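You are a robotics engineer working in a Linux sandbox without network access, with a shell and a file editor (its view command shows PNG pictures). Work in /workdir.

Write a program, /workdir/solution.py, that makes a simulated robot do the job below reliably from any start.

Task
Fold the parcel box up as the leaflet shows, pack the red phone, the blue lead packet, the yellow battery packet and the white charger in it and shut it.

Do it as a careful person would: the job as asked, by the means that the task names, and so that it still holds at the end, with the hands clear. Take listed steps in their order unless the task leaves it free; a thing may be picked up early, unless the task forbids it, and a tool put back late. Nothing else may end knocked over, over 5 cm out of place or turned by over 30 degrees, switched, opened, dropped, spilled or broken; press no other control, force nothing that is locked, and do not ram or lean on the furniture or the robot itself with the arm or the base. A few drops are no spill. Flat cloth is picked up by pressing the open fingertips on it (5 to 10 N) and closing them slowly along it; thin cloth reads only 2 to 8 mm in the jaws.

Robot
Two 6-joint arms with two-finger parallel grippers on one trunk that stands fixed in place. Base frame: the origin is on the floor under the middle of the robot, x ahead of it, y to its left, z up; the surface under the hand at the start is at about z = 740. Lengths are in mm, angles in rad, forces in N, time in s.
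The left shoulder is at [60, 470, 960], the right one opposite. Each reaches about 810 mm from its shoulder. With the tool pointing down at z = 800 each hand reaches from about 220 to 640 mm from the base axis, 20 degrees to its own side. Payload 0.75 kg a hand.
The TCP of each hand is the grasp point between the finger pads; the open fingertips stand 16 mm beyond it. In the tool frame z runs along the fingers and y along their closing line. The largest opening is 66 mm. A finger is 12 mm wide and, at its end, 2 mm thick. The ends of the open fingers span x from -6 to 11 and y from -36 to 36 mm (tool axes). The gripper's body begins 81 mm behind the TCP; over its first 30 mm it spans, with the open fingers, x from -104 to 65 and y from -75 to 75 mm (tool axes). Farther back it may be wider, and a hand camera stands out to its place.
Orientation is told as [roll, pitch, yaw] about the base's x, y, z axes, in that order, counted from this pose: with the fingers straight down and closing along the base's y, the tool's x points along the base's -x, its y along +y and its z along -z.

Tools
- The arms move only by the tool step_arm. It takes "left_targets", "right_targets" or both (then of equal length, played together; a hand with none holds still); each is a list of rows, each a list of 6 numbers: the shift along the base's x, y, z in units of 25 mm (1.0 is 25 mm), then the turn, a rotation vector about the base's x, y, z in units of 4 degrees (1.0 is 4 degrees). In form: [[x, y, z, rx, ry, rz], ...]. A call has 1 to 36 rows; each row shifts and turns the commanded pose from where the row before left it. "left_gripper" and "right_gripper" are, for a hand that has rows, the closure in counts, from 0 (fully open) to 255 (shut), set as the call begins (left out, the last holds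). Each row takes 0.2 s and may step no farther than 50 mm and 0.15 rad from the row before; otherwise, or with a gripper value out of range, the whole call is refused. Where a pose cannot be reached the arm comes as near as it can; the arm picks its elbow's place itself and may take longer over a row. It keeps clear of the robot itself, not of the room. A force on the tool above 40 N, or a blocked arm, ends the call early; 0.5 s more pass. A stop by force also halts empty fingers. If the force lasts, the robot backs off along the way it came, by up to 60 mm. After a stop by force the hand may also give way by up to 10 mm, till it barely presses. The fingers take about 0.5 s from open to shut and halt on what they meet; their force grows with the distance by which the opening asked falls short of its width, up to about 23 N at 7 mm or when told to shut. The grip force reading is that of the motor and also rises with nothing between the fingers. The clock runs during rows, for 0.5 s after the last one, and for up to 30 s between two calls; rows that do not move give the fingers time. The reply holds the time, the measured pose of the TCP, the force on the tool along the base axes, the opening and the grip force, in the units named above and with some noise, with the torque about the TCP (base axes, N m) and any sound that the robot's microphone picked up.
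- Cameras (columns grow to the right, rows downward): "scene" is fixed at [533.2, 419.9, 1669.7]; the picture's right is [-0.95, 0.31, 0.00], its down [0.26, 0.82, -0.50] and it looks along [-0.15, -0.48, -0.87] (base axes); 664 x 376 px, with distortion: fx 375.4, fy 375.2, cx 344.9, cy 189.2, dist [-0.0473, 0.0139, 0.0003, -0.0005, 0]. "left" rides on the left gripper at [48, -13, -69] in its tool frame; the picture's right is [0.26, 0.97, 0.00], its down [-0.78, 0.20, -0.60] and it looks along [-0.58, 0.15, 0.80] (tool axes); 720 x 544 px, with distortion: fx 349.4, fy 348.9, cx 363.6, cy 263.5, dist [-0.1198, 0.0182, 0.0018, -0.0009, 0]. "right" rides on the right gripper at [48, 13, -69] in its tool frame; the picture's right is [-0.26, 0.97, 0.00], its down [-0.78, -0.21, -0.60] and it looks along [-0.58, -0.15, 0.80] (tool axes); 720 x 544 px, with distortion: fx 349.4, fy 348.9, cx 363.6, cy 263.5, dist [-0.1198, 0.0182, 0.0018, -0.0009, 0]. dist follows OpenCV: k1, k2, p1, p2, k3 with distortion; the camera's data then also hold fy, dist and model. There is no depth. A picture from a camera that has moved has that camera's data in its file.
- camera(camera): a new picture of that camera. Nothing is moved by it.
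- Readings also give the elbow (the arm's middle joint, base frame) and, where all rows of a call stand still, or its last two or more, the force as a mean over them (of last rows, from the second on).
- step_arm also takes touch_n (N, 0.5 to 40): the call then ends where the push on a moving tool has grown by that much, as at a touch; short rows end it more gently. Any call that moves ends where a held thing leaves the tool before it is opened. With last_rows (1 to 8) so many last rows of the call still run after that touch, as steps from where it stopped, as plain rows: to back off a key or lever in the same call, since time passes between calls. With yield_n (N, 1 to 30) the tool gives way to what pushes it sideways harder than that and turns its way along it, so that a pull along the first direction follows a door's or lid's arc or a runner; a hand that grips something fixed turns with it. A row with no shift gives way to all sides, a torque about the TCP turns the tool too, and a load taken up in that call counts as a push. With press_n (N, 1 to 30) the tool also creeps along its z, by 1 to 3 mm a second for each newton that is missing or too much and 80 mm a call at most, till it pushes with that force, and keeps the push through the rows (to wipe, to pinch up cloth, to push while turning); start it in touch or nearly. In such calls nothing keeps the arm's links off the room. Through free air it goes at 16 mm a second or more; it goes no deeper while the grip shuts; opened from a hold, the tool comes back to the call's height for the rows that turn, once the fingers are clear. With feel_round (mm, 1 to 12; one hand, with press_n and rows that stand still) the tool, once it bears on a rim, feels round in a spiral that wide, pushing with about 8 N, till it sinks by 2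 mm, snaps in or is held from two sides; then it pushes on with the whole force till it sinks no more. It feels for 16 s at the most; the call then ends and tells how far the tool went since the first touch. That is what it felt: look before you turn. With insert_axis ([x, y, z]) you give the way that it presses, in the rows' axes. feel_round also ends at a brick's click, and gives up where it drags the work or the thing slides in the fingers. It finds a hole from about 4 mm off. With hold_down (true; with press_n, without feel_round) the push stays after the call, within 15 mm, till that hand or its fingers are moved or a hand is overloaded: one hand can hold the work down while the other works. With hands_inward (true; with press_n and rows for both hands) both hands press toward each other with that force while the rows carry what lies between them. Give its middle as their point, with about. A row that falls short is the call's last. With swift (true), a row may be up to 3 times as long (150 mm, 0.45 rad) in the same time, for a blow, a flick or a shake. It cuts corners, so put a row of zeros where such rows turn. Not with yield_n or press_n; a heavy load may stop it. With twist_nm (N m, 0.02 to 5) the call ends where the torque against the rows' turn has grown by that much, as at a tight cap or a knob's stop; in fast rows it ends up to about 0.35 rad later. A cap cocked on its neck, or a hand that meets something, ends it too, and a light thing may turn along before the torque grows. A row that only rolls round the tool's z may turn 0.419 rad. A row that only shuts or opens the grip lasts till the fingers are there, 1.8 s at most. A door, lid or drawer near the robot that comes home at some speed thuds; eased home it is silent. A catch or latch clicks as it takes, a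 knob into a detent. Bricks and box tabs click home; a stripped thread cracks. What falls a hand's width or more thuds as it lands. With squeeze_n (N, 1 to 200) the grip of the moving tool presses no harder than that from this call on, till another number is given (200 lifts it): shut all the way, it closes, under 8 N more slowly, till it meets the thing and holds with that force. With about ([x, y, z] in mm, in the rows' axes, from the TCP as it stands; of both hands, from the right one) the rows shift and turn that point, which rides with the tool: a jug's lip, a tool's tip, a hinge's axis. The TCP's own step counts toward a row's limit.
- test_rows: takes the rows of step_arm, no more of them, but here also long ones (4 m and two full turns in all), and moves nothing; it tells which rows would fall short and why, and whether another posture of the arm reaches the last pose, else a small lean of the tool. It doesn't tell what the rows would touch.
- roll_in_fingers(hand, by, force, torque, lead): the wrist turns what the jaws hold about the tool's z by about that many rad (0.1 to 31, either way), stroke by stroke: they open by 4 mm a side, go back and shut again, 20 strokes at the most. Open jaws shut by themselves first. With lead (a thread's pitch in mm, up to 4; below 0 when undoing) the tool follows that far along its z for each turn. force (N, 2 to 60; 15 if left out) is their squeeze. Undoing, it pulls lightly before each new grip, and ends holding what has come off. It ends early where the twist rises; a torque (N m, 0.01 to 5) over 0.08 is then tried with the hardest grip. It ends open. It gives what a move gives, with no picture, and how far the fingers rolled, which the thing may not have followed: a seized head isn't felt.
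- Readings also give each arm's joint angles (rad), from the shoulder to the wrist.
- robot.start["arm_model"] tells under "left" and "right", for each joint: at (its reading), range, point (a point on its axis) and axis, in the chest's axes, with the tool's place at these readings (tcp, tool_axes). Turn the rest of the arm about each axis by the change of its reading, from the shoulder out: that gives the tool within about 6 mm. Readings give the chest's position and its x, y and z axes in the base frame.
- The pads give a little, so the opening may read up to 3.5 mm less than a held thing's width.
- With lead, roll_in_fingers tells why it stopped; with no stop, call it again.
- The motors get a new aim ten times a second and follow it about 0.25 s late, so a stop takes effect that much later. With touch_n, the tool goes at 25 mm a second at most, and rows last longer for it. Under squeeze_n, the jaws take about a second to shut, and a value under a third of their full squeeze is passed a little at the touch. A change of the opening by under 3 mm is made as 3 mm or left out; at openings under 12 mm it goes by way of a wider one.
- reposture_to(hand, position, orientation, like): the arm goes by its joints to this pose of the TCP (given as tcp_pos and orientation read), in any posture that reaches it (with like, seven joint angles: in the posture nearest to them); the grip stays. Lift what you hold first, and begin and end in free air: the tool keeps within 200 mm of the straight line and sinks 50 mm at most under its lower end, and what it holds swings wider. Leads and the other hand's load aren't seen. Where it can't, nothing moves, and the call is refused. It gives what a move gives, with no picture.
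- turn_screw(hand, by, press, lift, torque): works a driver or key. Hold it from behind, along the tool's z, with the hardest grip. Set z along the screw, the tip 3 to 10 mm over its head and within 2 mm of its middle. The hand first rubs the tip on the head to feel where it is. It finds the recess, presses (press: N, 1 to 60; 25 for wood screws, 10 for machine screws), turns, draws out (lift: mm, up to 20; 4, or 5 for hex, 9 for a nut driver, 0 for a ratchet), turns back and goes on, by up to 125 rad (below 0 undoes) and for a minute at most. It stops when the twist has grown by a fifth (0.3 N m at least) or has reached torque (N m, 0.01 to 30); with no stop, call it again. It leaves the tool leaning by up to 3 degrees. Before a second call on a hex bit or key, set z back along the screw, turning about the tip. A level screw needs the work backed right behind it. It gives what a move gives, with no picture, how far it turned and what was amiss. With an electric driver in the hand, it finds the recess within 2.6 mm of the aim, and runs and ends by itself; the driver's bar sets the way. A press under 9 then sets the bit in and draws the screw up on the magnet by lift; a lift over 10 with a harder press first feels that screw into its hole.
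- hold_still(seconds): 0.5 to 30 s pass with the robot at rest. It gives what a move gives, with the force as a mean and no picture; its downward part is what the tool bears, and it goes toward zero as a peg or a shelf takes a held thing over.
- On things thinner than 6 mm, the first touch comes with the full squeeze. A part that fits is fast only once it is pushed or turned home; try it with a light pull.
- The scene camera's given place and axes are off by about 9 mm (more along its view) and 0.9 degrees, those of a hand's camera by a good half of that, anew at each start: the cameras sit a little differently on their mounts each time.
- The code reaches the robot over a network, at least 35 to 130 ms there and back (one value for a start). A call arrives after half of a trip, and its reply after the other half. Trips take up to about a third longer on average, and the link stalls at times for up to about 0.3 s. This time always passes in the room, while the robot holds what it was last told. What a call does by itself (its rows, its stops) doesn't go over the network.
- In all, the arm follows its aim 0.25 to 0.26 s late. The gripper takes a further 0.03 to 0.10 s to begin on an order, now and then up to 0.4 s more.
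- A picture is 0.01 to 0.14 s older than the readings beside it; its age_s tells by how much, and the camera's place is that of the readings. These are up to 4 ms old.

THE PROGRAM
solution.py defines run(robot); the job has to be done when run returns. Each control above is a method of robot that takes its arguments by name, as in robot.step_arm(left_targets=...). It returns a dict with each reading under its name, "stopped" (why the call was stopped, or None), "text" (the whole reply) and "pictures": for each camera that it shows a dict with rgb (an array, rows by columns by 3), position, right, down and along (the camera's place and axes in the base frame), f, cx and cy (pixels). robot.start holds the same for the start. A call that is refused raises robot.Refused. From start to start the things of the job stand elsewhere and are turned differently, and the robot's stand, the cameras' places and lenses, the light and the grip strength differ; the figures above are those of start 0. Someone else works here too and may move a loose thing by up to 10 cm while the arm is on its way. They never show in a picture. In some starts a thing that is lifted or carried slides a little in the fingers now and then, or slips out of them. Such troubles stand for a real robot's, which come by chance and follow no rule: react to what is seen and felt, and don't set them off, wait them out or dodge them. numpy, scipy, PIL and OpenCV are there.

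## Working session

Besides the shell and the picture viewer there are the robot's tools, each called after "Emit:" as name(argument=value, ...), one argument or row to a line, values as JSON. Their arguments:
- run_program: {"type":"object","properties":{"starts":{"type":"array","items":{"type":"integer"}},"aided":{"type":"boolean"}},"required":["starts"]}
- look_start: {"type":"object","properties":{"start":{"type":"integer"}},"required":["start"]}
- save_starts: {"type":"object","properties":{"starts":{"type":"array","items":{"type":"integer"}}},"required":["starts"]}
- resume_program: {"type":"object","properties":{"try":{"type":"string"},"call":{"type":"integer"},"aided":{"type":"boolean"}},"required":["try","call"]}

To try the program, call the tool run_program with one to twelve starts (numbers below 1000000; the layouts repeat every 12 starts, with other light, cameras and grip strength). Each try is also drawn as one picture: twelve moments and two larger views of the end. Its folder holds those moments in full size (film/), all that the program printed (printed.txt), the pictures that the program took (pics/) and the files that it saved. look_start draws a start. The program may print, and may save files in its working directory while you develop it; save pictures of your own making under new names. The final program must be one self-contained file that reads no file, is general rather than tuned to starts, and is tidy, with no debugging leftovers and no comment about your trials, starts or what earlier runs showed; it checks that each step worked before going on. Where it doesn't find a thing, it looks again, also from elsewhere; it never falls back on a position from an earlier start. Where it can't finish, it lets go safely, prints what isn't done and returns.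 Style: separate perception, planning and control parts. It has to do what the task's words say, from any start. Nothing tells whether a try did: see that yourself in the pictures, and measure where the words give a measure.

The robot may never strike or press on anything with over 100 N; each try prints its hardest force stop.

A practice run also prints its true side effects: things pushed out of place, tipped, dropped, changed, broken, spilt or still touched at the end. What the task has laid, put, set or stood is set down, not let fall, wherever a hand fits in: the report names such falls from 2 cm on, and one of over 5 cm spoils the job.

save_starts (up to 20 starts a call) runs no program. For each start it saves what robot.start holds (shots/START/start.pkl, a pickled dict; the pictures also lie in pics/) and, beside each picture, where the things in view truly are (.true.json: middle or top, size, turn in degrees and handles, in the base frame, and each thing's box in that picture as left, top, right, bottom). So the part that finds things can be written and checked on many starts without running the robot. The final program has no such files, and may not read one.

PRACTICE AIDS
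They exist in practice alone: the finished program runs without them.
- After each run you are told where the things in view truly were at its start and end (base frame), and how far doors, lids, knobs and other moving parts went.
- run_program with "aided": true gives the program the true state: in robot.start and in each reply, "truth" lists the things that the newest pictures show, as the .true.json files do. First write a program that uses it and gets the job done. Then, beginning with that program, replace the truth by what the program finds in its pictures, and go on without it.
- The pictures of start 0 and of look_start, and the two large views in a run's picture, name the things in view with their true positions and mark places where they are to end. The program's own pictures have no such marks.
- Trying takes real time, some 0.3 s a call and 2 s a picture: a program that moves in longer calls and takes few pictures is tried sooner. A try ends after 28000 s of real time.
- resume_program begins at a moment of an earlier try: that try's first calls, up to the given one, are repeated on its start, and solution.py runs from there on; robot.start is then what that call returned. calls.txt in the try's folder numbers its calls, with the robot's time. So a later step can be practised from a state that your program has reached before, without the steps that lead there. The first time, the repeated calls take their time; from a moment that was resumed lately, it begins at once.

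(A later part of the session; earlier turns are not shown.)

```bash
cd /workdir; cat src/d_control.py
```

```text
# ======================================================================================
# Control
# ======================================================================================

class Stopped(Trouble):
    """The robot ended a move early."""


def weight_torques(side, q):
    """What the arm's own weight asks of each joint, in N m."""
    tip, places, axes = arm_chain(side, q)
    centres = [*(places[1:5] + places[2:6]) / 2, tip.p + tip.R @ [-10, 0, -121]]
    torques = np.zeros(6)
    for last, (centre, mass) in enumerate(zip(centres, (0.8, 0.35, 0.4, 0.15, 0.65)), 2):
        torques[:last] += (axes * np.cross(centre - places, -9.81e-3 * mass * UP)).sum(1)[:last]
    return torques


def tcp_pose(side, q):
    tip = tip_pose(side, q)
    return Pose(tip.p - TIP_AHEAD * tip.R[:, 2], tip.R)


def joints_at_tcp(side, tcp, near):
    """The joint angles at a pose of the TCP; those given as near where the pose doesn't settle them."""
    q = joints_for(side, Pose(tcp.p + TIP_AHEAD * tcp.R[:, 2], tcp.R))
    return q if np.abs(q - near).max() < 0.3 else near


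def wrench_of(aim):
    return np.r_[aim.force, np.cross(aim.R @ aim.point, aim.force)]


class Arm:
    """Turns wanted joint angles and tool forces into rows, making up for sag, friction and the joints' give.

    A Kalman filter learns how far the robot's commanded pose is from the one kept here (shift and turn), each
    joint's friction, and a small shift that holds only near the present posture."""

    SAG = np.array([0, 3.3, 1.45, 12, 13, 0]) * 1e-3
    GIVE = 1 / np.array([130, 250, 400, 80, 80, 10.0])
    FRICTION = np.array([2.7, 18, 6.5, 2.3, 3.5, 3.4]) * 1e-3
    SCATTER = np.array([1, 2, 2, 1.5, 2, 2]) * 1e-3
    SHIFT, TURN, RUB, LOCAL = slice(0, 3), slice(3, 6), slice(6, 12), slice(12, 15)

    def __init__(self, side, reply):
        self.side = side
        self.read(reply)
        self.slip, self.learnt_at = np.zeros(6), self.q
        self.x = np.r_[np.zeros(6), self.FRICTION, np.zeros(3)]
        self.P = np.diag(np.r_[np.zeros(6), 0.25 * self.FRICTION, np.ones(3)] ** 2)
        self.restart()

    def read(self, reply):
        coarse = np.delete(reply[self.side + "_joint angles"], 2)
        R = Rotation.from_euler("xyz", reply[self.side + "_orientation"]).as_matrix() @ DOWN
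        fine = joints_at_tcp(self.side, Pose(np.array(reply[self.side + "_tcp_pos"]), R), coarse)
        self.q = fine if np.abs(fine - coarse).max() < 0.01 else coarse
        self.width = reply[self.side + "_gripper_width"]

    def restart(self):
        """Takes the robot's command to lie where the arm stands."""
        self.command = tcp_pose(self.side, self.q - self.SAG * weight_torques(self.side, self.q))
        self.goal, self.loaded, self.wrench = self.q.copy(), self.q.copy(), np.zeros(6)
        self.x[:6], self.P[:6], self.P[:, :6] = 0, 0, 0
        self.P[:6, :6] = np.diag([5.0] * 3 + [0.015] * 3) ** 2

    def fall_short(self, before, wanted, lack):
        """Takes note of a row that the robot ended that far before the wanted pose, and the call with it."""
        share = 1 - min(lack / max(np.linalg.norm(wanted.p - before.p), 1), 1)
        self.command = Pose(before.p + share * (wanted.p - before.p), turn(share * turn_vector(wanted.R @ before.R.T)) @ before.R)
        self.P[:6, :6] += np.diag([3.0] * 3 + [0.01] * 3) ** 2

    def lag(self):
        return np.linalg.norm(tip_pose(self.side, self.q).p - tip_pose(self.side, self.goal).p)

    def fade(self, q):
        return np.exp(-2 * np.linalg.norm((q - self.learnt_at)[:3]))

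    def rubbing(self, weights):
        """The share of each joint's friction that is at work; the shoulder's grows with its load."""
        return self.slip * [1, 0.45 + abs(weights[1]) / 11.8, 1, 1, 1, 1]

    def row(self, goal, wrench, effort):
        q = goal + self.GIVE * (jacobian(self.side, goal).T @ wrench) * effort * 1e-3
        self.slip = np.clip(self.slip + (q - self.loaded) / 0.003, -1, 1)
        self.goal, self.loaded, self.wrench = goal, q, wrench
        weights = weight_torques(self.side, q)
        wanted = tcp_pose(self.side, q - self.SAG * weights + self.x[self.RUB] * self.rubbing(weights))
        shift = wanted.p - self.x[self.SHIFT] - self.fade(q) * self.x[self.LOCAL] - self.command.p
        spin = turn_vector(wanted.R @ turn(-self.x[self.TURN]) @ self.command.R.T)
        share = 1 / max(np.linalg.norm(shift) / 49, np.linalg.norm(spin) / 0.147, 1)
        self.command = Pose(self.command.p + share * shift, turn(share * spin) @ self.command.R)
        return (share * np.r_[shift / 25, np.degrees(spin) / 4]).tolist()

    def learn(self):
        """Learns from where the arm came to rest in free air."""
        fade, self.learnt_at = self.fade(self.q), self.q
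        keep = np.r_[np.ones(12), [fade] * 3]
        self.x, self.P = keep * self.x, np.outer(keep, keep) * self.P + np.diag(1 - keep ** 2)
        command = Pose(self.command.p + self.x[self.SHIFT] + self.x[self.LOCAL], self.command.R @ turn(self.x[self.TURN]))
        told, weights = joints_at_tcp(self.side, command, self.q), weight_torques(self.side, self.q)
        miss = self.q - (told + self.SAG * weights - self.x[self.RUB] * self.rubbing(weights))
        if told is self.q or np.abs(miss).max() > 0.06:
            return
        inverse = np.linalg.pinv(jacobian(self.side, told))
        H = np.c_[inverse[:, :3], inverse[:, 3:] @ command.R, -np.diag(self.rubbing(weights)), inverse[:, :3]]
        noise = np.diag(self.SCATTER ** 2 + (self.x[self.RUB] * (1 - np.abs(self.slip))) ** 2)
        noise += inverse @ np.diag([0.3] * 3 + [0.005] * 3) ** 2 @ inverse.T
        gain = self.P @ H.T @ np.linalg.inv(H @ self.P @ H.T + noise)
        self.x = self.x + gain @ miss
        self.P = self.P - gain @ H @ self.P


class Rig:
    """Plays paths on the robot's arms and takes its pictures."""

    def __init__(self, robot):
        self.robot, self.gains, self.clicks, self.effort = robot, {}, 0, 1.0
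        self.arms = {side: Arm(side, robot.start) for side in SIDES}

    def view(self, side, reply=None):
        picture = (reply or self.robot.camera(camera=side))["pictures"][side]
        self.gains[side] = grey_balance(picture["rgb"], self.gains.get(side))
        return View(side, picture, {side: arm.q for side, arm in self.arms.items()},
                    {side: arm.width for side, arm in self.arms.items()}, self.gains[side])

    def play(self, paths, grip=None, squeeze=None, free=False, carrying=False):
        """Follows lists of (joint angles, wrench), one for each arm that moves; the rest is told of the first.

        Neither card that slides out of the fingers nor a row that falls short ends it at once. A stop by force
        lessens the effort, the share of each wrench that is really asked for."""
        (side, path), *_ = paths.items()
        orders = {} if grip is None else {side + "_gripper": int(np.clip(255 * (1 - grip / OPEN), 0, 255))}
        if orders or squeeze:
            orders["squeeze_n"] = squeeze or 200
        arm, other = self.arms[side], self.arms[OTHER[side]]
        kept, done, breaks = [(other.goal, other.wrench)] * len(path), 0, 0
        while done < len(path) and breaks < 8:
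            stopped = self.step({name: points[done:done + 36] for name, points in paths.items()}, orders)
            row = re.search(r"row (\d+)", stopped or "")
            if not stopped:
                done += 36
            elif row and "out of reach" in stopped:
                done, breaks = done + int(row.group(1)), breaks + 1
            elif row and "left the tool" in stopped and not carrying:
                done, breaks, paths = done + int(row.group(1)) - 1, breaks + 2, {**paths, other.side: kept}
            else:
                self.effort = max(self.effort - 0.1 * ("passed its limit" in stopped), 0.75)
                raise Stopped(re.split(r";| \(the", stopped)[0])
        if done < len(path) or arm.lag() > 30:
            self.step({side: [(arm.q, np.zeros(6))] * 12}, {})
            if arm.lag() > 15:
                arm.restart()
            raise Stopped(f"the {side} arm is held up")
        if free and not breaks:
            arm.learn()

    def step(self, paths, orders):
        """Makes one call; returns why it ended early, if it did."""
        rows, commands = {side: [] for side in paths}, {side: [self.arms[side].command] for side in paths}
        for side, path in paths.items():
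            for goal, wrench in path:
                rows[side].append(self.arms[side].row(goal, wrench, self.effort))
                commands[side].append(self.arms[side].command)
        reply = self.robot.step_arm(**{side + "_targets": rows[side] for side in rows}, **orders)
        self.clicks += reply["text"].count(CLICK)
        short = re.search(r"(\w+) hand out of reach.*?row (\d+).*?short by ([\d.]+) mm", reply["text"])
        for side, arm in self.arms.items():
            arm.read(reply)
            if "measured one" in (reply["stopped"] or ""):
                arm.restart()
            elif short and side in paths:
                arm.fall_short(*commands[side][int(short[2]) - 1:][:2], float(short[3]) * (side == short[1]))
        return reply["stopped"] or (short and short[0])


class Hands:
    """Carries out the actions of scripts, and keeps the belief up to date by looking."""

    def __init__(self, rig, belief, planner):
        self.rig, self.belief, self.planner = rig, belief, planner
        self.angles = belief.angles()
        self.touching = dict.fromkeys(SIDES, False)
        self.holds = dict.fromkeys(SIDES)
        self.loads = dict.fromkeys(SIDES)
        self.pressed_down = {side: {} for side in SIDES}

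    def tip(self, side):
        return tip_pose(side, self.rig.arms[side].q, self.belief.calibration(side))

    def aimed(self, side):
        return tip_pose(side, self.rig.arms[side].goal, self.belief.calibration(side))

    def joints(self, side, pose):
        q = joints_for(side, pose, self.belief.calibration(side))
        if joint_ease(q) < -6.5:
            raise Trouble(f"the {side} hand can't reach the work")
        return q

    def bodies(self, side):
        arm = self.rig.arms[side]
        return self.planner.arm_bodies(side, arm.q, arm.width)

    def follow(self, side, aims, grip=None, squeeze=None, pace=8, wait=0, free=False):
        """Moves on straight lines through aims that are told in the base frame."""
        arm, path = self.rig.arms[side], []
        start, wrench = self.aimed(side), arm.wrench
        for aim in aims:
            shift, spin = aim.p - start.p, turn_vector(aim.R @ start.R.T)
            more = wrench_of(aim) - wrench
            count = int(max(np.linalg.norm(shift) / pace, np.linalg.norm(spin) / 0.075, np.linalg.norm(more[:3]) / 5.01)) + 1
            for share in np.arange(1, count + 1) / count:
                q = self.joints(side, Pose(start.p + share * shift, turn(share * spin) @ start.R))
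                if np.abs(q - (path[-1][0] if path else arm.goal)).max() > 1:
                    raise Trouble(f"the {side} wrist can't follow the work")
                path.append((q, wrench + share * more))
            start, wrench = aim, wrench + more
        if not free and not self.touching[side]:
            self.belief.jostle()
        if grip:
            self.loads[side] = None
        self.touching[side], self.holds[side] = True, None
        self.rig.play({side: path + path[-1:] * round(wait / 0.2)}, grip, squeeze, free, bool(self.loads[side]))
        self.touching[side] = not free

    def push(self, side, aim, wait):
        force, held = aim.force, 0.0
        for _ in range(14):
            lag = place(aim, [aim.point])[0] - place(self.tip(side), [aim.point])[0]
            if abs(lag @ aim.force) > 1.5:
                force = force + 0.6 * lag
                force *= min(1, 22 / np.linalg.norm(force))
            else:
                held += 1.5
            if held >= wait:
                break
            self.follow(side, [aim._replace(force=force)], wait=0.8)
        self.follow(side, [raised(aim, 0)])

    def withdraw(self, side, grip=None):
        """Backs a hand out of touch along its fingers, or upward where the arm can't do that."""
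        if not self.touching[side]:
            return
        self.belief.suppose({name: (-1, angle * (0.1 if name == "back wall" else 0.6), angle + 6)
                             for name, angle in self.pressed_down[side].items()})
        self.pressed_down[side] = {}
        tip = self.aimed(side)
        here = Aim(*tip, np.zeros(3), np.zeros(3))
        back, home = -tip.R[:, 2], SHOULDER[side] - tip.p
        for way in (90 * back, 50 * back + 50 * UP, 90 * UP + 0.08 * home, 50 * back, 50 * UP + 0.1 * home, 0.15 * home):
            if joint_ease(joints_for(side, Pose(tip.p + way, tip.R), self.belief.calibration(side))) > -4:
                return self.follow(side, [here, here, here._replace(p=tip.p + way)], grip, pace=12, free=True)
        raise Trouble(f"the {side} hand can't back away")

    def travel(self, side, q, grip=None):
        """Goes to a posture through free air; the other hand makes way unless it is at work."""
        self.withdraw(side)
        arm, other = self.rig.arms[side], OTHER[side]
        width = max(arm.width, grip or 0)
        idle = not self.touching[other] and not self.parked(other) and q is not PARK
        if idle and gap(self.planner.arm_bodies(side, q, width), self.bodies(other)) < 45:
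            self.park(other)
        try:
            postures = self.planner.route(side, arm.goal, q, width, self.bodies(other), self.loads[side])
        except Trouble:
            if not idle:
                raise
            self.park(other)
            postures = self.planner.route(side, arm.goal, q, width, self.bodies(other), self.loads[side])
        self.rig.play({side: [(q, np.zeros(6)) for q in postures]}, grip, None, True, bool(self.loads[side]))

    def parked(self, side):
        return np.abs(self.rig.arms[side].goal - PARK).max() < 0.1

    def park(self, side):
        if not self.parked(side):
            self.travel(side, PARK)

    def observe(self, side, search=False):
        """Takes a picture and corrects the belief by it; returns the view, and whether it showed the box."""
        view = self.rig.view(side)
        self.belief.take_in(view, self.loads[side])
        borne = self.belief.update(view, search and not any(self.touching.values()))
        self.angles.update(self.belief.angles())
        return view, borne > 8

    def tour(self, side, target, count):
        """Takes a hand to one after another of the postures from which it sees the target."""
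        arm = self.rig.arms[side]
        obstacle = self.bodies(OTHER[side]) if self.touching[OTHER[side]] else self.planner.arm_bodies(OTHER[side], PARK, OPEN)
        postures = list(self.planner.viewpoints(side, target, arm.width, obstacle))
        for _ in range(count):
            postures = [q for q in postures if np.linalg.norm(q - arm.goal) > 0.7]
            if not postures:
                return
            self.travel(side, min(postures, key=lambda q: np.linalg.norm(q - arm.goal)))
            yield

    def look(self, side, hinges=()):
        def unknown():
            return [name for name in hinges if name in self.belief.unsure]

        if hinges and not unknown():
            return
        seen = not self.parked(side) and self.observe(side)[1]
        for _ in range(2):
            if seen and not unknown():
                return
            name = (unknown() or ["base"])[0]
            target = place(panel_poses(self.angles, self.belief.frame)[name], PANELS[name].solid.corners).mean(0)
            for _ in self.tour(side, target, 3):
                seen = self.observe(side, not seen)[1] or seen
                if seen and name not in self.belief.unsure:
                    break
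        if not seen or unknown():
            raise Trouble(f"the {(unknown() or ['box'])[0]} can't be made out")

    def approach(self, side, aim, grip):
        for _ in range(4):
            goal = carried(self.belief.frame, aim)
            self.travel(side, self.joints(side, goal), grip)
            if self.observe(side)[1]:
                if np.linalg.norm(carried(self.belief.frame, aim).p - goal.p) < 15:
                    return
            else:
                for _ in self.tour(side, self.belief.frame.p, 3):
                    if self.observe(side, True)[1]:
                        break
                else:
                    raise Trouble("the box can't be made out")
                if np.linalg.norm(carried(self.belief.frame, aim).p - goal.p) < 6:
                    return self.travel(side, self.joints(side, carried(self.belief.frame, aim)))
        raise Trouble("the box doesn't stay in its place")

    def hold(self, *holds):
        if all(self.holds[hold.side] == hold and self.rig.arms[hold.side].wrench.any() for hold in holds):
            return
        for side in SIDES:
            self.withdraw(side)
        for hold in holds:
            if flattened(hold):
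                self.look(hold.side, flattened(hold))
            lifted = {name: self.angles[name] for name in ("back wall", "lid") if flattened(hold) and self.angles[name] > 4}
            self.perform(landing(self.angles, hold))
            self.holds[hold.side], self.pressed_down[hold.side] = hold, lifted

    def slide(self, pressing, way):
        """Carries each hand's pressing aim along with the frame of what it presses on, through close-set spots.

        Returns the spot that was reached."""
        def path(side, aims):
            pulls = [(b.p - a.p) / max(np.linalg.norm(b.p - a.p), 3) * -0.45 * b.force[2] for a, b in itertools.pairwise(aims)]
            points = [(self.joints(side, aim), wrench_of(aim._replace(force=aim.force + pull))) for aim, pull in zip(aims[1:], pulls)]
            return points + points[-1:] * 2

        courses = {side: [carried(on_table(spot, self.belief.x[HEIGHT]), aim) for spot in way] for side, aim in pressing.items()}
        legs = courses
        self.holds.update(dict.fromkeys(pressing))
        with contextlib.suppress(Stopped):
            for _ in range(2):
                self.rig.play({side: path(side, aims) for side, aims in legs.items()})
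                lags = {side: (aims[-1].p - self.tip(side).p) * [1, 1, 0] for side, aims in courses.items()}
                if max(map(np.linalg.norm, lags.values())) < 3:
                    break
                legs = {side: [aims[-1], aims[-1]._replace(p=aims[-1].p + lags[side])] for side, aims in courses.items()}
        misses = sum(np.linalg.norm([aim.p - self.tip(side).p for aim in aims], axis=1) for side, aims in courses.items())
        return way[misses.argmin()]

    def drag(self, holds, way):
        """Slides the box along a list of spots, unless it turns out not to lie at the first."""
        for side in SIDES:
            if side != holds[0].side:
                self.park(side)
        self.hold(*holds)
        offset = self.belief.spot - way[0]
        if np.abs(offset).max() < 15:
            self.belief.loosen(SPOT, (6, 6, 3))
            self.belief.x[SPOT] = self.slide({hold.side: hold_aim(hold, {}, 0, hold.force) for hold in holds},
                                             way + offset * np.linspace(1, 0, len(way))[:, None])
        for hold in holds:
            self.withdraw(hold.side)
        self.look(holds[0].side)

    def hover(self, name, side, aim, grip):
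        """Goes to an aim in a thing's frame and takes a close look; returns the frame as it is seen from there."""
        expected = self.belief.things[name]
        self.travel(side, self.joints(side, carried(on_table(expected, self.belief.x[HEIGHT]), aim)), grip)
        view = self.rig.view(side)
        self.belief.take_in(view)
        if not self.belief.find_on_table(name, [view]):
            del self.belief.things[name]
            raise Trouble(f"the {name} is no longer where it was")
        if np.abs(self.belief.things[name] - expected).max() > 18:
            raise Trouble(f"the {name} has been moved")
        return on_table(self.belief.things[name], self.belief.x[HEIGHT])

    def pull(self, name, grasp, way):
        side = grasp.side
        frame = self.hover(name, side, backed(pull_aim(name, grasp), HOVER), OPEN)
        self.follow(side, [carried(frame, pull_aim(name, grasp, 10))], PULL_OPENING, pace=12, free=True)
        self.follow(side, [carried(frame, pull_aim(name, grasp, 0, force)) for force in (0, 10)], pace=4)
        way = way + (self.belief.things[name] - way[0]) * np.linspace(1, 0, len(way))[:, None]
        self.belief.things[name] = self.slide({side: pull_aim(name, grasp, 0, 10)}, way)
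        self.withdraw(side)

    def take(self, name, grasp):
        side, aim = grasp.side, grasp_aim(name, grasp)
        frame = self.hover(name, side, backed(aim, HOVER), OPEN)
        self.follow(side, [carried(frame, backed(aim, 34))], grasp_opening(name), pace=14, free=True)
        self.follow(side, [carried(frame, aim)], pace=6)
        self.follow(side, [carried(frame, aim)], SHUT, wait=0.8)
        if abs(self.rig.arms[side].width + 1.5 - THINGS[name].size[0]) > 5:
            raise Trouble(f"the fingers missed the {name}")
        self.loads[side] = THING_SOLIDS[name], Pose(-aim.p @ aim.R, aim.R.T)
        del self.belief.things[name]
        self.follow(side, [carried(frame, raised(aim, CARRY))], pace=10, free=True)

    def perform(self, script, frame=None):
        """Runs a script that is told in the box frame, or else in the given frame."""
        clicks = self.rig.clicks
        for action in script:
            here = frame or self.belief.frame
            if isinstance(action, Move):
                self.follow(action.side, [carried(here, aim) for aim in action.aims], *action[2:])
            elif isinstance(action, Push):
                self.push(action.side, carried(here, action.aim), action.wait)
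            elif isinstance(action, Approach):
                self.approach(*action)
            elif isinstance(action, Hold):
                self.hold(action)
            elif isinstance(action, Take):
                self.take(*action)
            elif isinstance(action, Leave):
                self.park(action.side)
            elif isinstance(action, Look):
                self.look(*action)
            elif self.rig.clicks > clicks if action.given == CLICK else not action.given or self.rig.arms[action.given].lag() < 7.5:
                self.belief.suppose(action.ranges)
                self.angles.update(self.belief.angles())
```

```bash
cd /workdir; sed -n 1,330p src/c_moves.py
```

```text
# ======================================================================================
# Planning: what the hands do at each fold
#
# A script is a generator of the actions below, told in the box frame. It reads the hinge angles from a dict that
# is kept up to date while it runs, so the same script can be rehearsed and then performed.
# ======================================================================================

# A pose of the tip, and a force to push with at a point of the tip frame.
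Aim = namedtuple("Aim", "p R force point")
# Goes to an aim through free air and looks at the box from there.
Approach = namedtuple("Approach", "side aim grip")
# Follows the aims at pace (mm a row) and stays for wait (s). A free move ends out of touch.
Move = namedtuple("Move", "side aims grip squeeze pace wait free", defaults=(None, None, 8, 0, False))
# Presses harder, along the aim's force at first, till the hand is at the aim, and stays there.
Push = namedtuple("Push", "side aim wait")
# Presses a panel onto the table with both fingertips and stays so.
Hold = namedtuple("Hold", "side panel x y azimuth lean spin width force", defaults=(0, OPEN, 19))
# Takes a hand out of the way.
Leave = namedtuple("Leave", "side")
# Tells for some hinges the lowest, likeliest and highest angle that they may have now. Given CLICK, it holds only if
# one has been heard; given a side, only if that hand has got to its aim.
Expect = namedtuple("Expect", "ranges given", defaults=(None,))
# Looks, from elsewhere if need be, till these hinges' angles are known.
Look = namedtuple("Look", "side hinges", defaults=((),))
# Picks a thing up from wherever it lies.
Take = namedtuple("Take", "name grasp")

CLICK = "click"
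MIDDLE = (TIP_MIDDLE, 0, 0)
SHUT = 0.0
SKIN = CARD / 2


def aim_at(p, R, point=MIDDLE, force=(0, 0, 0)):
    """The aim that puts a point of the tip frame at p, pushing there with the force."""
    return Aim(np.asarray(p, float) - R @ point, R, np.asarray(force, float), np.asarray(point, float))


def carried(frame, aim):
    return Aim(*compose(frame, aim), frame.R @ aim.force, aim.point)


def raised(aim, height):
    return Aim(aim.p + height * UP, aim.R, np.zeros(3), aim.point)


def backed(aim, distance):
    return Aim(aim.p - distance * aim.R[:, 2], aim.R, np.zeros(3), aim.point)


def tool(azimuth, lean=0, spin=0):
    """The fingers lean toward the azimuth, their closing line level; with no spin the camera looks that way too."""
    return yaw(azimuth) @ pitch(-lean) @ yaw(spin) @ DOWN


def along(radius, angle, behind=0.0):
    """The point (u, z) that far along a panel raised by the angle, and behind it on its outer side."""
    c, s = cos_sin(angle)
    return np.array([radius * c + behind * s, radius * s - behind * c])


class Plane:
    """Aims in the upright plane across a hinge: u runs outward from the hinge, z up from it.

    The fingers close along u. Roll tips the wrist inward; pad tells how far outward from between the fingers
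    the meant point lies; flip turns the hand about its fingers by that many quarter turns, about one either way."""

    def __init__(self, side, hinge, azimuth, flip):
        self.side, self.azimuth, self.flip = side, azimuth, flip
        self.origin, self.outward = np.r_[hinge, SKIN], np.r_[cos_sin(azimuth), 0]

    def aim(self, point, roll, pad, push=(0, 0)):
        R = yaw(self.azimuth) @ pitch(-roll) @ tool(90 * self.flip)
        return aim_at(self.origin + point[0] * self.outward + point[1] * UP, R, (TIP_MIDDLE, -np.sign(self.flip) * pad, 0),
                      push[0] * self.outward + push[1] * UP)


def flattened(hold):
    """The hinges that a hold takes down with it."""
    return [name for name in ("back wall", "lid") if hold.panel in carried_by(name)]


def hold_aim(hold, angles, gap=0.0, force=0.0):
    corner = (TIP_MIDDLE if not hold.lean else TIP_BACK if hold.spin else TIP_FRONT, 0, 0)
    point = place(panel_poses(angles)[hold.panel], [(hold.x, hold.y, CARD + gap)])[0] if angles else (hold.x, hold.y, CARD + gap)
    return aim_at(point, tool(hold.azimuth, hold.lean, hold.spin), corner, (0, 0, -force))


def landing(angles, hold):
    """Brings a hand down for a hold."""
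    def at(share, gap=0.0, force=0.0):
        return hold_aim(hold, {name: share * angles[name] for name in flattened(hold)}, gap, force)

    yield Approach(hold.side, raised(at(1, 8), 55), hold.width)
    yield Move(hold.side, [at(1, 8)], pace=12, free=True)
    if sum(angles[name] for name in flattened(hold)) > 3:
        yield Move(hold.side, [at(share) for share in (1, 0.8, 0.6, 0.4, 0.2, 0.05)], pace=10)
    yield Move(hold.side, [at(0), at(0, 0, hold.force)], pace=4)
    yield Expect({name: (0, 0, 0) for name in flattened(hold) if angles[name] > 1})


def pinch_up(angles, hinge, plane, length, inset, roll=32):
    """Starts a crease: one fingertip presses just inside it, the other squeezes the panel's edge and lifts it."""
    side, span = plane.side, length + inset - 2

    def at(roll, width, force=0, rise=0, pull=0):
        return plane.aim((-inset - 1, SKIN + rise), roll, -width / 2 - 1, (-pull, -force))

    if angles[hinge] < 7:
        yield Approach(side, at(-2, OPEN, rise=45), OPEN)
    for _ in range(3):
        if angles[hinge] >= 7:
            return
        yield Move(side, [at(-2, OPEN, rise=8)], pace=12, free=True)
        yield Move(side, [at(-2, OPEN), at(-2, OPEN, 20)], pace=3)
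        yield Move(side, [at(-2, span + 2, 22, pull=4)], span - 18, 18, wait=0.8)
        yield Move(side, [at(0.6 * roll, span - 1, 20, pull=4), at(roll, span - 3, 18, pull=3)], wait=4)
        yield Move(side, [at(0.7 * roll, span, 8), at(0.4 * roll, span, 4)], squeeze=6)
        yield Move(side, [at(0.2 * roll, OPEN, rise=3), at(-2, OPEN, rise=8), at(-2, OPEN, rise=45)], OPEN, free=True)
        yield Expect({hinge: (-2, 14, 36)})
        yield Look(side, [hinge])
    if angles[hinge] < 7:
        raise Trouble(f"the {hinge} does not come up")


def sweep_over(plane, length, start, end, radius, width=OPEN, roll=-2):
    """Takes a raised panel by its edge with the outer finger's pad, and over to the end angle."""
    def at(point):
        return plane.aim(point, roll, width / 2)

    height, start = along(length, start)[1], start if start > 45 else min(start, 12)
    edge = along(length, start)
    beside = np.array([edge[0] + 9, max(edge[1] - 12, 1)])
    yield Approach(plane.side, at((beside[0], height + 32)), width)
    yield Move(plane.side, [at(beside + (0, 10))], pace=12, free=True)
    path = [beside]
    for angle in [*np.arange(start, end - 3, 10), end]:
        if angle <= 90:
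            u, z = along(length - 7, angle)
            path.append((u, max(z - 1.5 * (length - 7 - radius), 1)))
        else:
            path.append(along(radius, angle, SKIN))
    yield Move(plane.side, [at(point) for point in path], pace=9)


def overfold(angles, hinge, plane, length, upright, rest):
    """Folds a panel so far past the rest angle that it springs back to it."""
    radius, end = length - 12, min((rest + 1) / 0.6, 172)
    yield from sweep_over(plane, length, angles[hinge], end, radius)
    yield Push(plane.side, plane.aim(along(radius, end, SKIN), -2, OPEN / 2, along(1, end + 90)), 6)
    back = [along(radius, angle, 3) for angle in np.arange(end - 20, 105, -20)]
    back += [(-upright, radius), (-upright, length + 8), (15, length + 45)]
    yield Move(plane.side, [plane.aim(point, -2, OPEN / 2) for point in back], pace=14, free=True)
    yield Expect({hinge: (min(angles[hinge], 70) - 20, rest, 120)})


def fold_side(angles, sx, hold, flip):
    name, ears = side_name(sx), [ear_name(sx, sy) for sy in (1, -1)]
    plane = Plane(OTHER[hold.side], (sx * SIDE_X, -52 * np.sign(hold.y)), 90 - 90 * sx, flip)
    rest = 90.5 if angles[name] < 70 else 93
    yield hold
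    yield from pinch_up(angles, name, plane, SIDE_LENGTH, 5.5)
    yield from overfold(angles, name, plane, SIDE_LENGTH, 8, rest)
    yield Expect({ear: (-50, -20, 6) for ear in ears})
    yield Look(plane.side, [name])


def fold_ear(angles, sx, sy, hold, lean):
    """Swings an ear in with one finger, then pinches it against its side so that it comes to rest square."""
    side, name, R = OTHER[hold.side], ear_name(sx, sy), tool(-90 * sy, lean)

    def at(inward, forward, pad, height=15):
        point = (sx * (SIDE_X - inward), sy * (EAR_Y - forward), height)
        return aim_at(point, R, (TIP_BACK, sx * sy * pad, 0))

    def behind_ear(angle, gap=SKIN, height=15):
        reach, inward = along(42, angle, gap)
        return at(inward, -reach, OPEN / 2, height)

    yield hold
    yield Look(side, [name])
    if angles[name] < 50:
        yield Approach(side, behind_ear(angles[name], 14, 85), OPEN)
        yield Move(side, [behind_ear(angles[name], 14)], pace=12, free=True)
        yield Move(side, [behind_ear(angle) for angle in np.linspace(angles[name], 108, 9)], pace=10, wait=1.2)
        yield Move(side, [at(40, -66, OPEN / 2)], pace=12)
    else:
        yield Approach(side, at(30, -66, -OPEN / 2, 85), OPEN)
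    yield Move(side, [at(30, forward, -OPEN / 2) for forward in (-66, 0, 30)], pace=12)
    yield Move(side, [at(10 - SKIN, 38, 0)], 20, wait=6)
    straighten = [at(inward, 45, OPEN / 2, height) for inward, height in ((-8, 45), (4, 45), (4, 45), (-4, 50), (-4, 100))]
    yield Move(side, [at(20, 45, 0), *straighten], OPEN, pace=12, free=True)
    yield Expect({side_name(sx): (70, 89, 104), name: (-40, 89, 120)})
    yield Look(side, [side_name(sx), name])


def crease_inner_wall(angles, hold, flip):
    """Folds the inner wall flat onto the front wall, which breaks both creases of the wall's top."""
    side = OTHER[hold.side]
    yield hold
    yield from pinch_up(angles, "inner wall", Plane(side, (0, TOP_Y), -90, flip), TOP_Y - INNER_EDGE, 1, 29)
    plane = Plane(side, (0, INNER_Y), -90, flip)
    yield from sweep_over(plane, INNER_Y - INNER_EDGE, angles["wall top"] + angles["inner wall"], 85, 38)

    def at(angle, force=0):
        return plane.aim(along(34, angle) + (0, 2), -5, 11, (0, -force))

    yield Move(side, [at(85)], 22, wait=0.4)
    yield Move(side, [*map(at, range(105, 166, 15)), at(177, 4), at(177, 16)], pace=10, wait=5)
    yield Move(side, [*map(at, (170, 150, 120, 100)), plane.aim((-6, 100), -5, 11)], pace=14, free=True)
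    yield Expect({"wall top": (11, 11, 11), "inner wall": (30, 89, 120)})
    yield Look(side, ["inner wall"])


def strip_point(wall, top, inner, radius, behind=0.0):
    """A point of the inner wall, seen from the front crease; the angles are counted from the table."""
    return along(FRONT_Y - TOP_Y, wall) + along(TOP_Y - INNER_Y, top) + along(radius, inner, behind)


def raise_front_wall(angles, hold, flip):
    """Takes the upright inner wall by its faces and pulls the front wall up by it."""
    side = OTHER[hold.side]
    plane = Plane(side, (0, FRONT_Y), -90, flip)

    def at(wall, inner=90, force=0, rise=0):
        return plane.aim(strip_point(wall, wall + 8, inner, 35) + (0, rise), inner - 90, 0, along(force, wall + 90))

    yield hold
    wall, inner = angles["front wall"], angles["front wall"] + angles["wall top"] + angles["inner wall"]
    yield Approach(side, raised(at(wall, (inner + 90) / 2), 60), OPEN)
    yield Move(side, [at(wall, (inner + 90) / 2)], free=True)
    yield Move(side, [at(wall)], SHUT, wait=1.2)
    pulls = [(5, 90, 4), (15, 90, 7), (30, 90, 5), (45, 90, 4), (60, 90, 3), (75, 88, 3), (85, 86, 3)]
    yield Move(side, [at(*pull) for pull in pulls if pull[0] > wall], pace=6, wait=3)
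    yield Move(side, [at(60), at(50)], pace=10)
    yield Move(side, [at(50), at(50), plane.aim((15, 85), 0, 0), plane.aim((15, 135), -5, 0)], OPEN, pace=15, free=True)
    yield Expect({"front wall": (0, 46, 76), "inner wall": (0, 32, 110)})
    yield Look(side, ["front wall", "inner wall"])


def roll_over(angles, plane):
    """Rolls the inner wall over the ears, and closes the fingers on the double wall."""
    wall, inner = angles["front wall"], angles["front wall"] + angles["wall top"] + angles["inner wall"]
    side, opening = plane.side, 43

    def on_inner_wall(wall, inner, gap=0):
        return plane.aim(along(59, wall) + along(np.interp(inner, (110, 165), (38, 31)), inner, gap), -18, -opening / 2 - 2)

    def on_front_wall(wall, gap=0):
        return plane.aim(along(44, wall, SKIN + gap), np.interp(wall, (45, 89), (-55, -18)), opening / 2)

    if inner < 120:
        yield Approach(side, raised(on_inner_wall(wall, inner, 20), 45), opening)
        yield Move(side, [on_inner_wall(wall, inner, 20)], pace=15, free=True)
        turns = [(wall + 5, inner), (70, 110), (85, 140), (89, 165), (89, 187)]
        yield Move(side, [on_inner_wall(max(wall, pair[0]), max(inner, pair[1])) for pair in turns])
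    else:
        yield Approach(side, backed(on_front_wall(wall, 8), 70), opening)
        yield Move(side, [on_front_wall(angles["front wall"], 8), *map(on_front_wall, np.linspace(wall, 89, 5))])
    for width, height, roll in ((35, 42, -18), (31, 34, -18), (25, 29, -14), (17, 24, -6)):
        yield Move(side, [plane.aim((SKIN, height), roll, width / 2, (-3, -2))], width, wait=0.4)


def lock_front_wall(angles, hold, flip, press_roll, press_flip):
    """Pinches the double wall, and presses its tabs home with the other hand.

    Meanwhile the pinch is eased, so that it slides down and draws the inner wall along. Till the tabs click, this is
    done again with more force and from a new pinch."""
    side, helper = OTHER[hold.side], hold.side
    plane = Plane(side, (-12, FRONT_Y), -90, flip)

    def on_top(height, force=0, behind=0):
        return Plane(helper, (88, FRONT_Y + 4.5 + behind), 180, press_flip).aim((0, 60 + height), press_roll, 0, (0, -force))

    if angles["front wall"] < 80 or angles["wall top"] + angles["inner wall"] < 130:
        yield hold
        yield from roll_over(angles, plane)
    else:
        yield Approach(side, plane.aim((-3.3, 115), 0, 0), 50)
        yield Move(side, [plane.aim((-6, 22), 0, 0)], pace=10, free=True)
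    yield Move(side, [plane.aim((SKIN, 20), 0, 5, (-2, 0))], SHUT, wait=1.4)
    pinch = plane.aim((-1, 22), 0, 4, (0, -8))
    yield Move(side, [pinch], wait=0.4)
    yield Expect({"front wall": (90, 90, 90), "wall top": (58, 58, 58), "inner wall": (-45, 121, 123)})
    yield Approach(helper, on_top(30, behind=45), OPEN)
    for force in (24, 27, 29, 30) if angles["inner wall"] > 100 else ():
        yield Expect({"inner wall": (121, 121, 121)})
        yield Move(helper, [on_top(14), on_top(8)], SHUT, free=True)
        if force > 24:
            yield Move(side, [plane.aim((SKIN, 30), 0, 7, (-2, 0))], 14, wait=0.8)
        yield Move(helper, [on_top(0), on_top(-1, 12)], pace=4)
        if force > 24:
            yield Move(side, [plane.aim((SKIN, 30), 0, 5, (-2, 0))], SHUT, wait=1)
        yield Move(helper, [on_top(-2, force)], pace=4, wait=0.4)
        for squeeze in (12, 7, 3):
            if angles["wall top"] < 80:
                yield Move(side, [pinch], SHUT, squeeze, wait=0.8)
                yield Expect({"wall top": (84, 84, 84), "inner wall": (95, 95, 95)}, CLICK)
        if angles["wall top"] > 80:
            yield Move(helper, [on_top(-3, force)], pace=4, wait=0.4)
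            yield Move(side, [plane.aim((-3.3, 22), 0, 0)], 30, wait=0.4)
        else:
            yield Move(side, [pinch], SHUT, wait=0.8)
        yield Move(helper, [on_top(-3), on_top(16), on_top(30, behind=45)], pace=12, free=True)
        if angles["wall top"] > 80:
            yield Leave(helper)
            yield Move(side, [plane.aim((-3.3, 115), 0, 0)], pace=15, free=True)
            yield Expect({"front wall": (30, 90, 94)})
            break
    else:
        yield from landing(angles, hold)
        yield Move(side, [plane.aim(point, 0, 0) for point in ((10, 30), (25, 70), (25, 150))], OPEN, pace=10, free=True)
        yield Expect({"front wall": (30, 51, 94), "wall top": (10, 38, 60), "inner wall": (25, 64, 125)})
    yield Look(side, ["front wall", "wall top", "inner wall"])


def lid_point(wall, lid, radius, behind=SKIN):
    """A point of the lid, seen from the back crease; lid is the angle of its own crease."""
    return along(LID_Y - BACK_Y, wall) + along(radius, wall + lid, behind)


def raise_back_wall(angles, hold, flip):
    """Scoops the lid up by its flap till the back wall stands and the lid's crease is broken."""
    side = OTHER[hold.side]
    plane = Plane(side, (0, BACK_Y), 90, flip)
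    yield hold
    if angles["back wall"] + angles["lid"] < 4:
        yield from pinch_up(angles, "flap", Plane(side, (0, FLAP_Y), 90, flip), FLAP_EDGE - FLAP_Y, 10)
```

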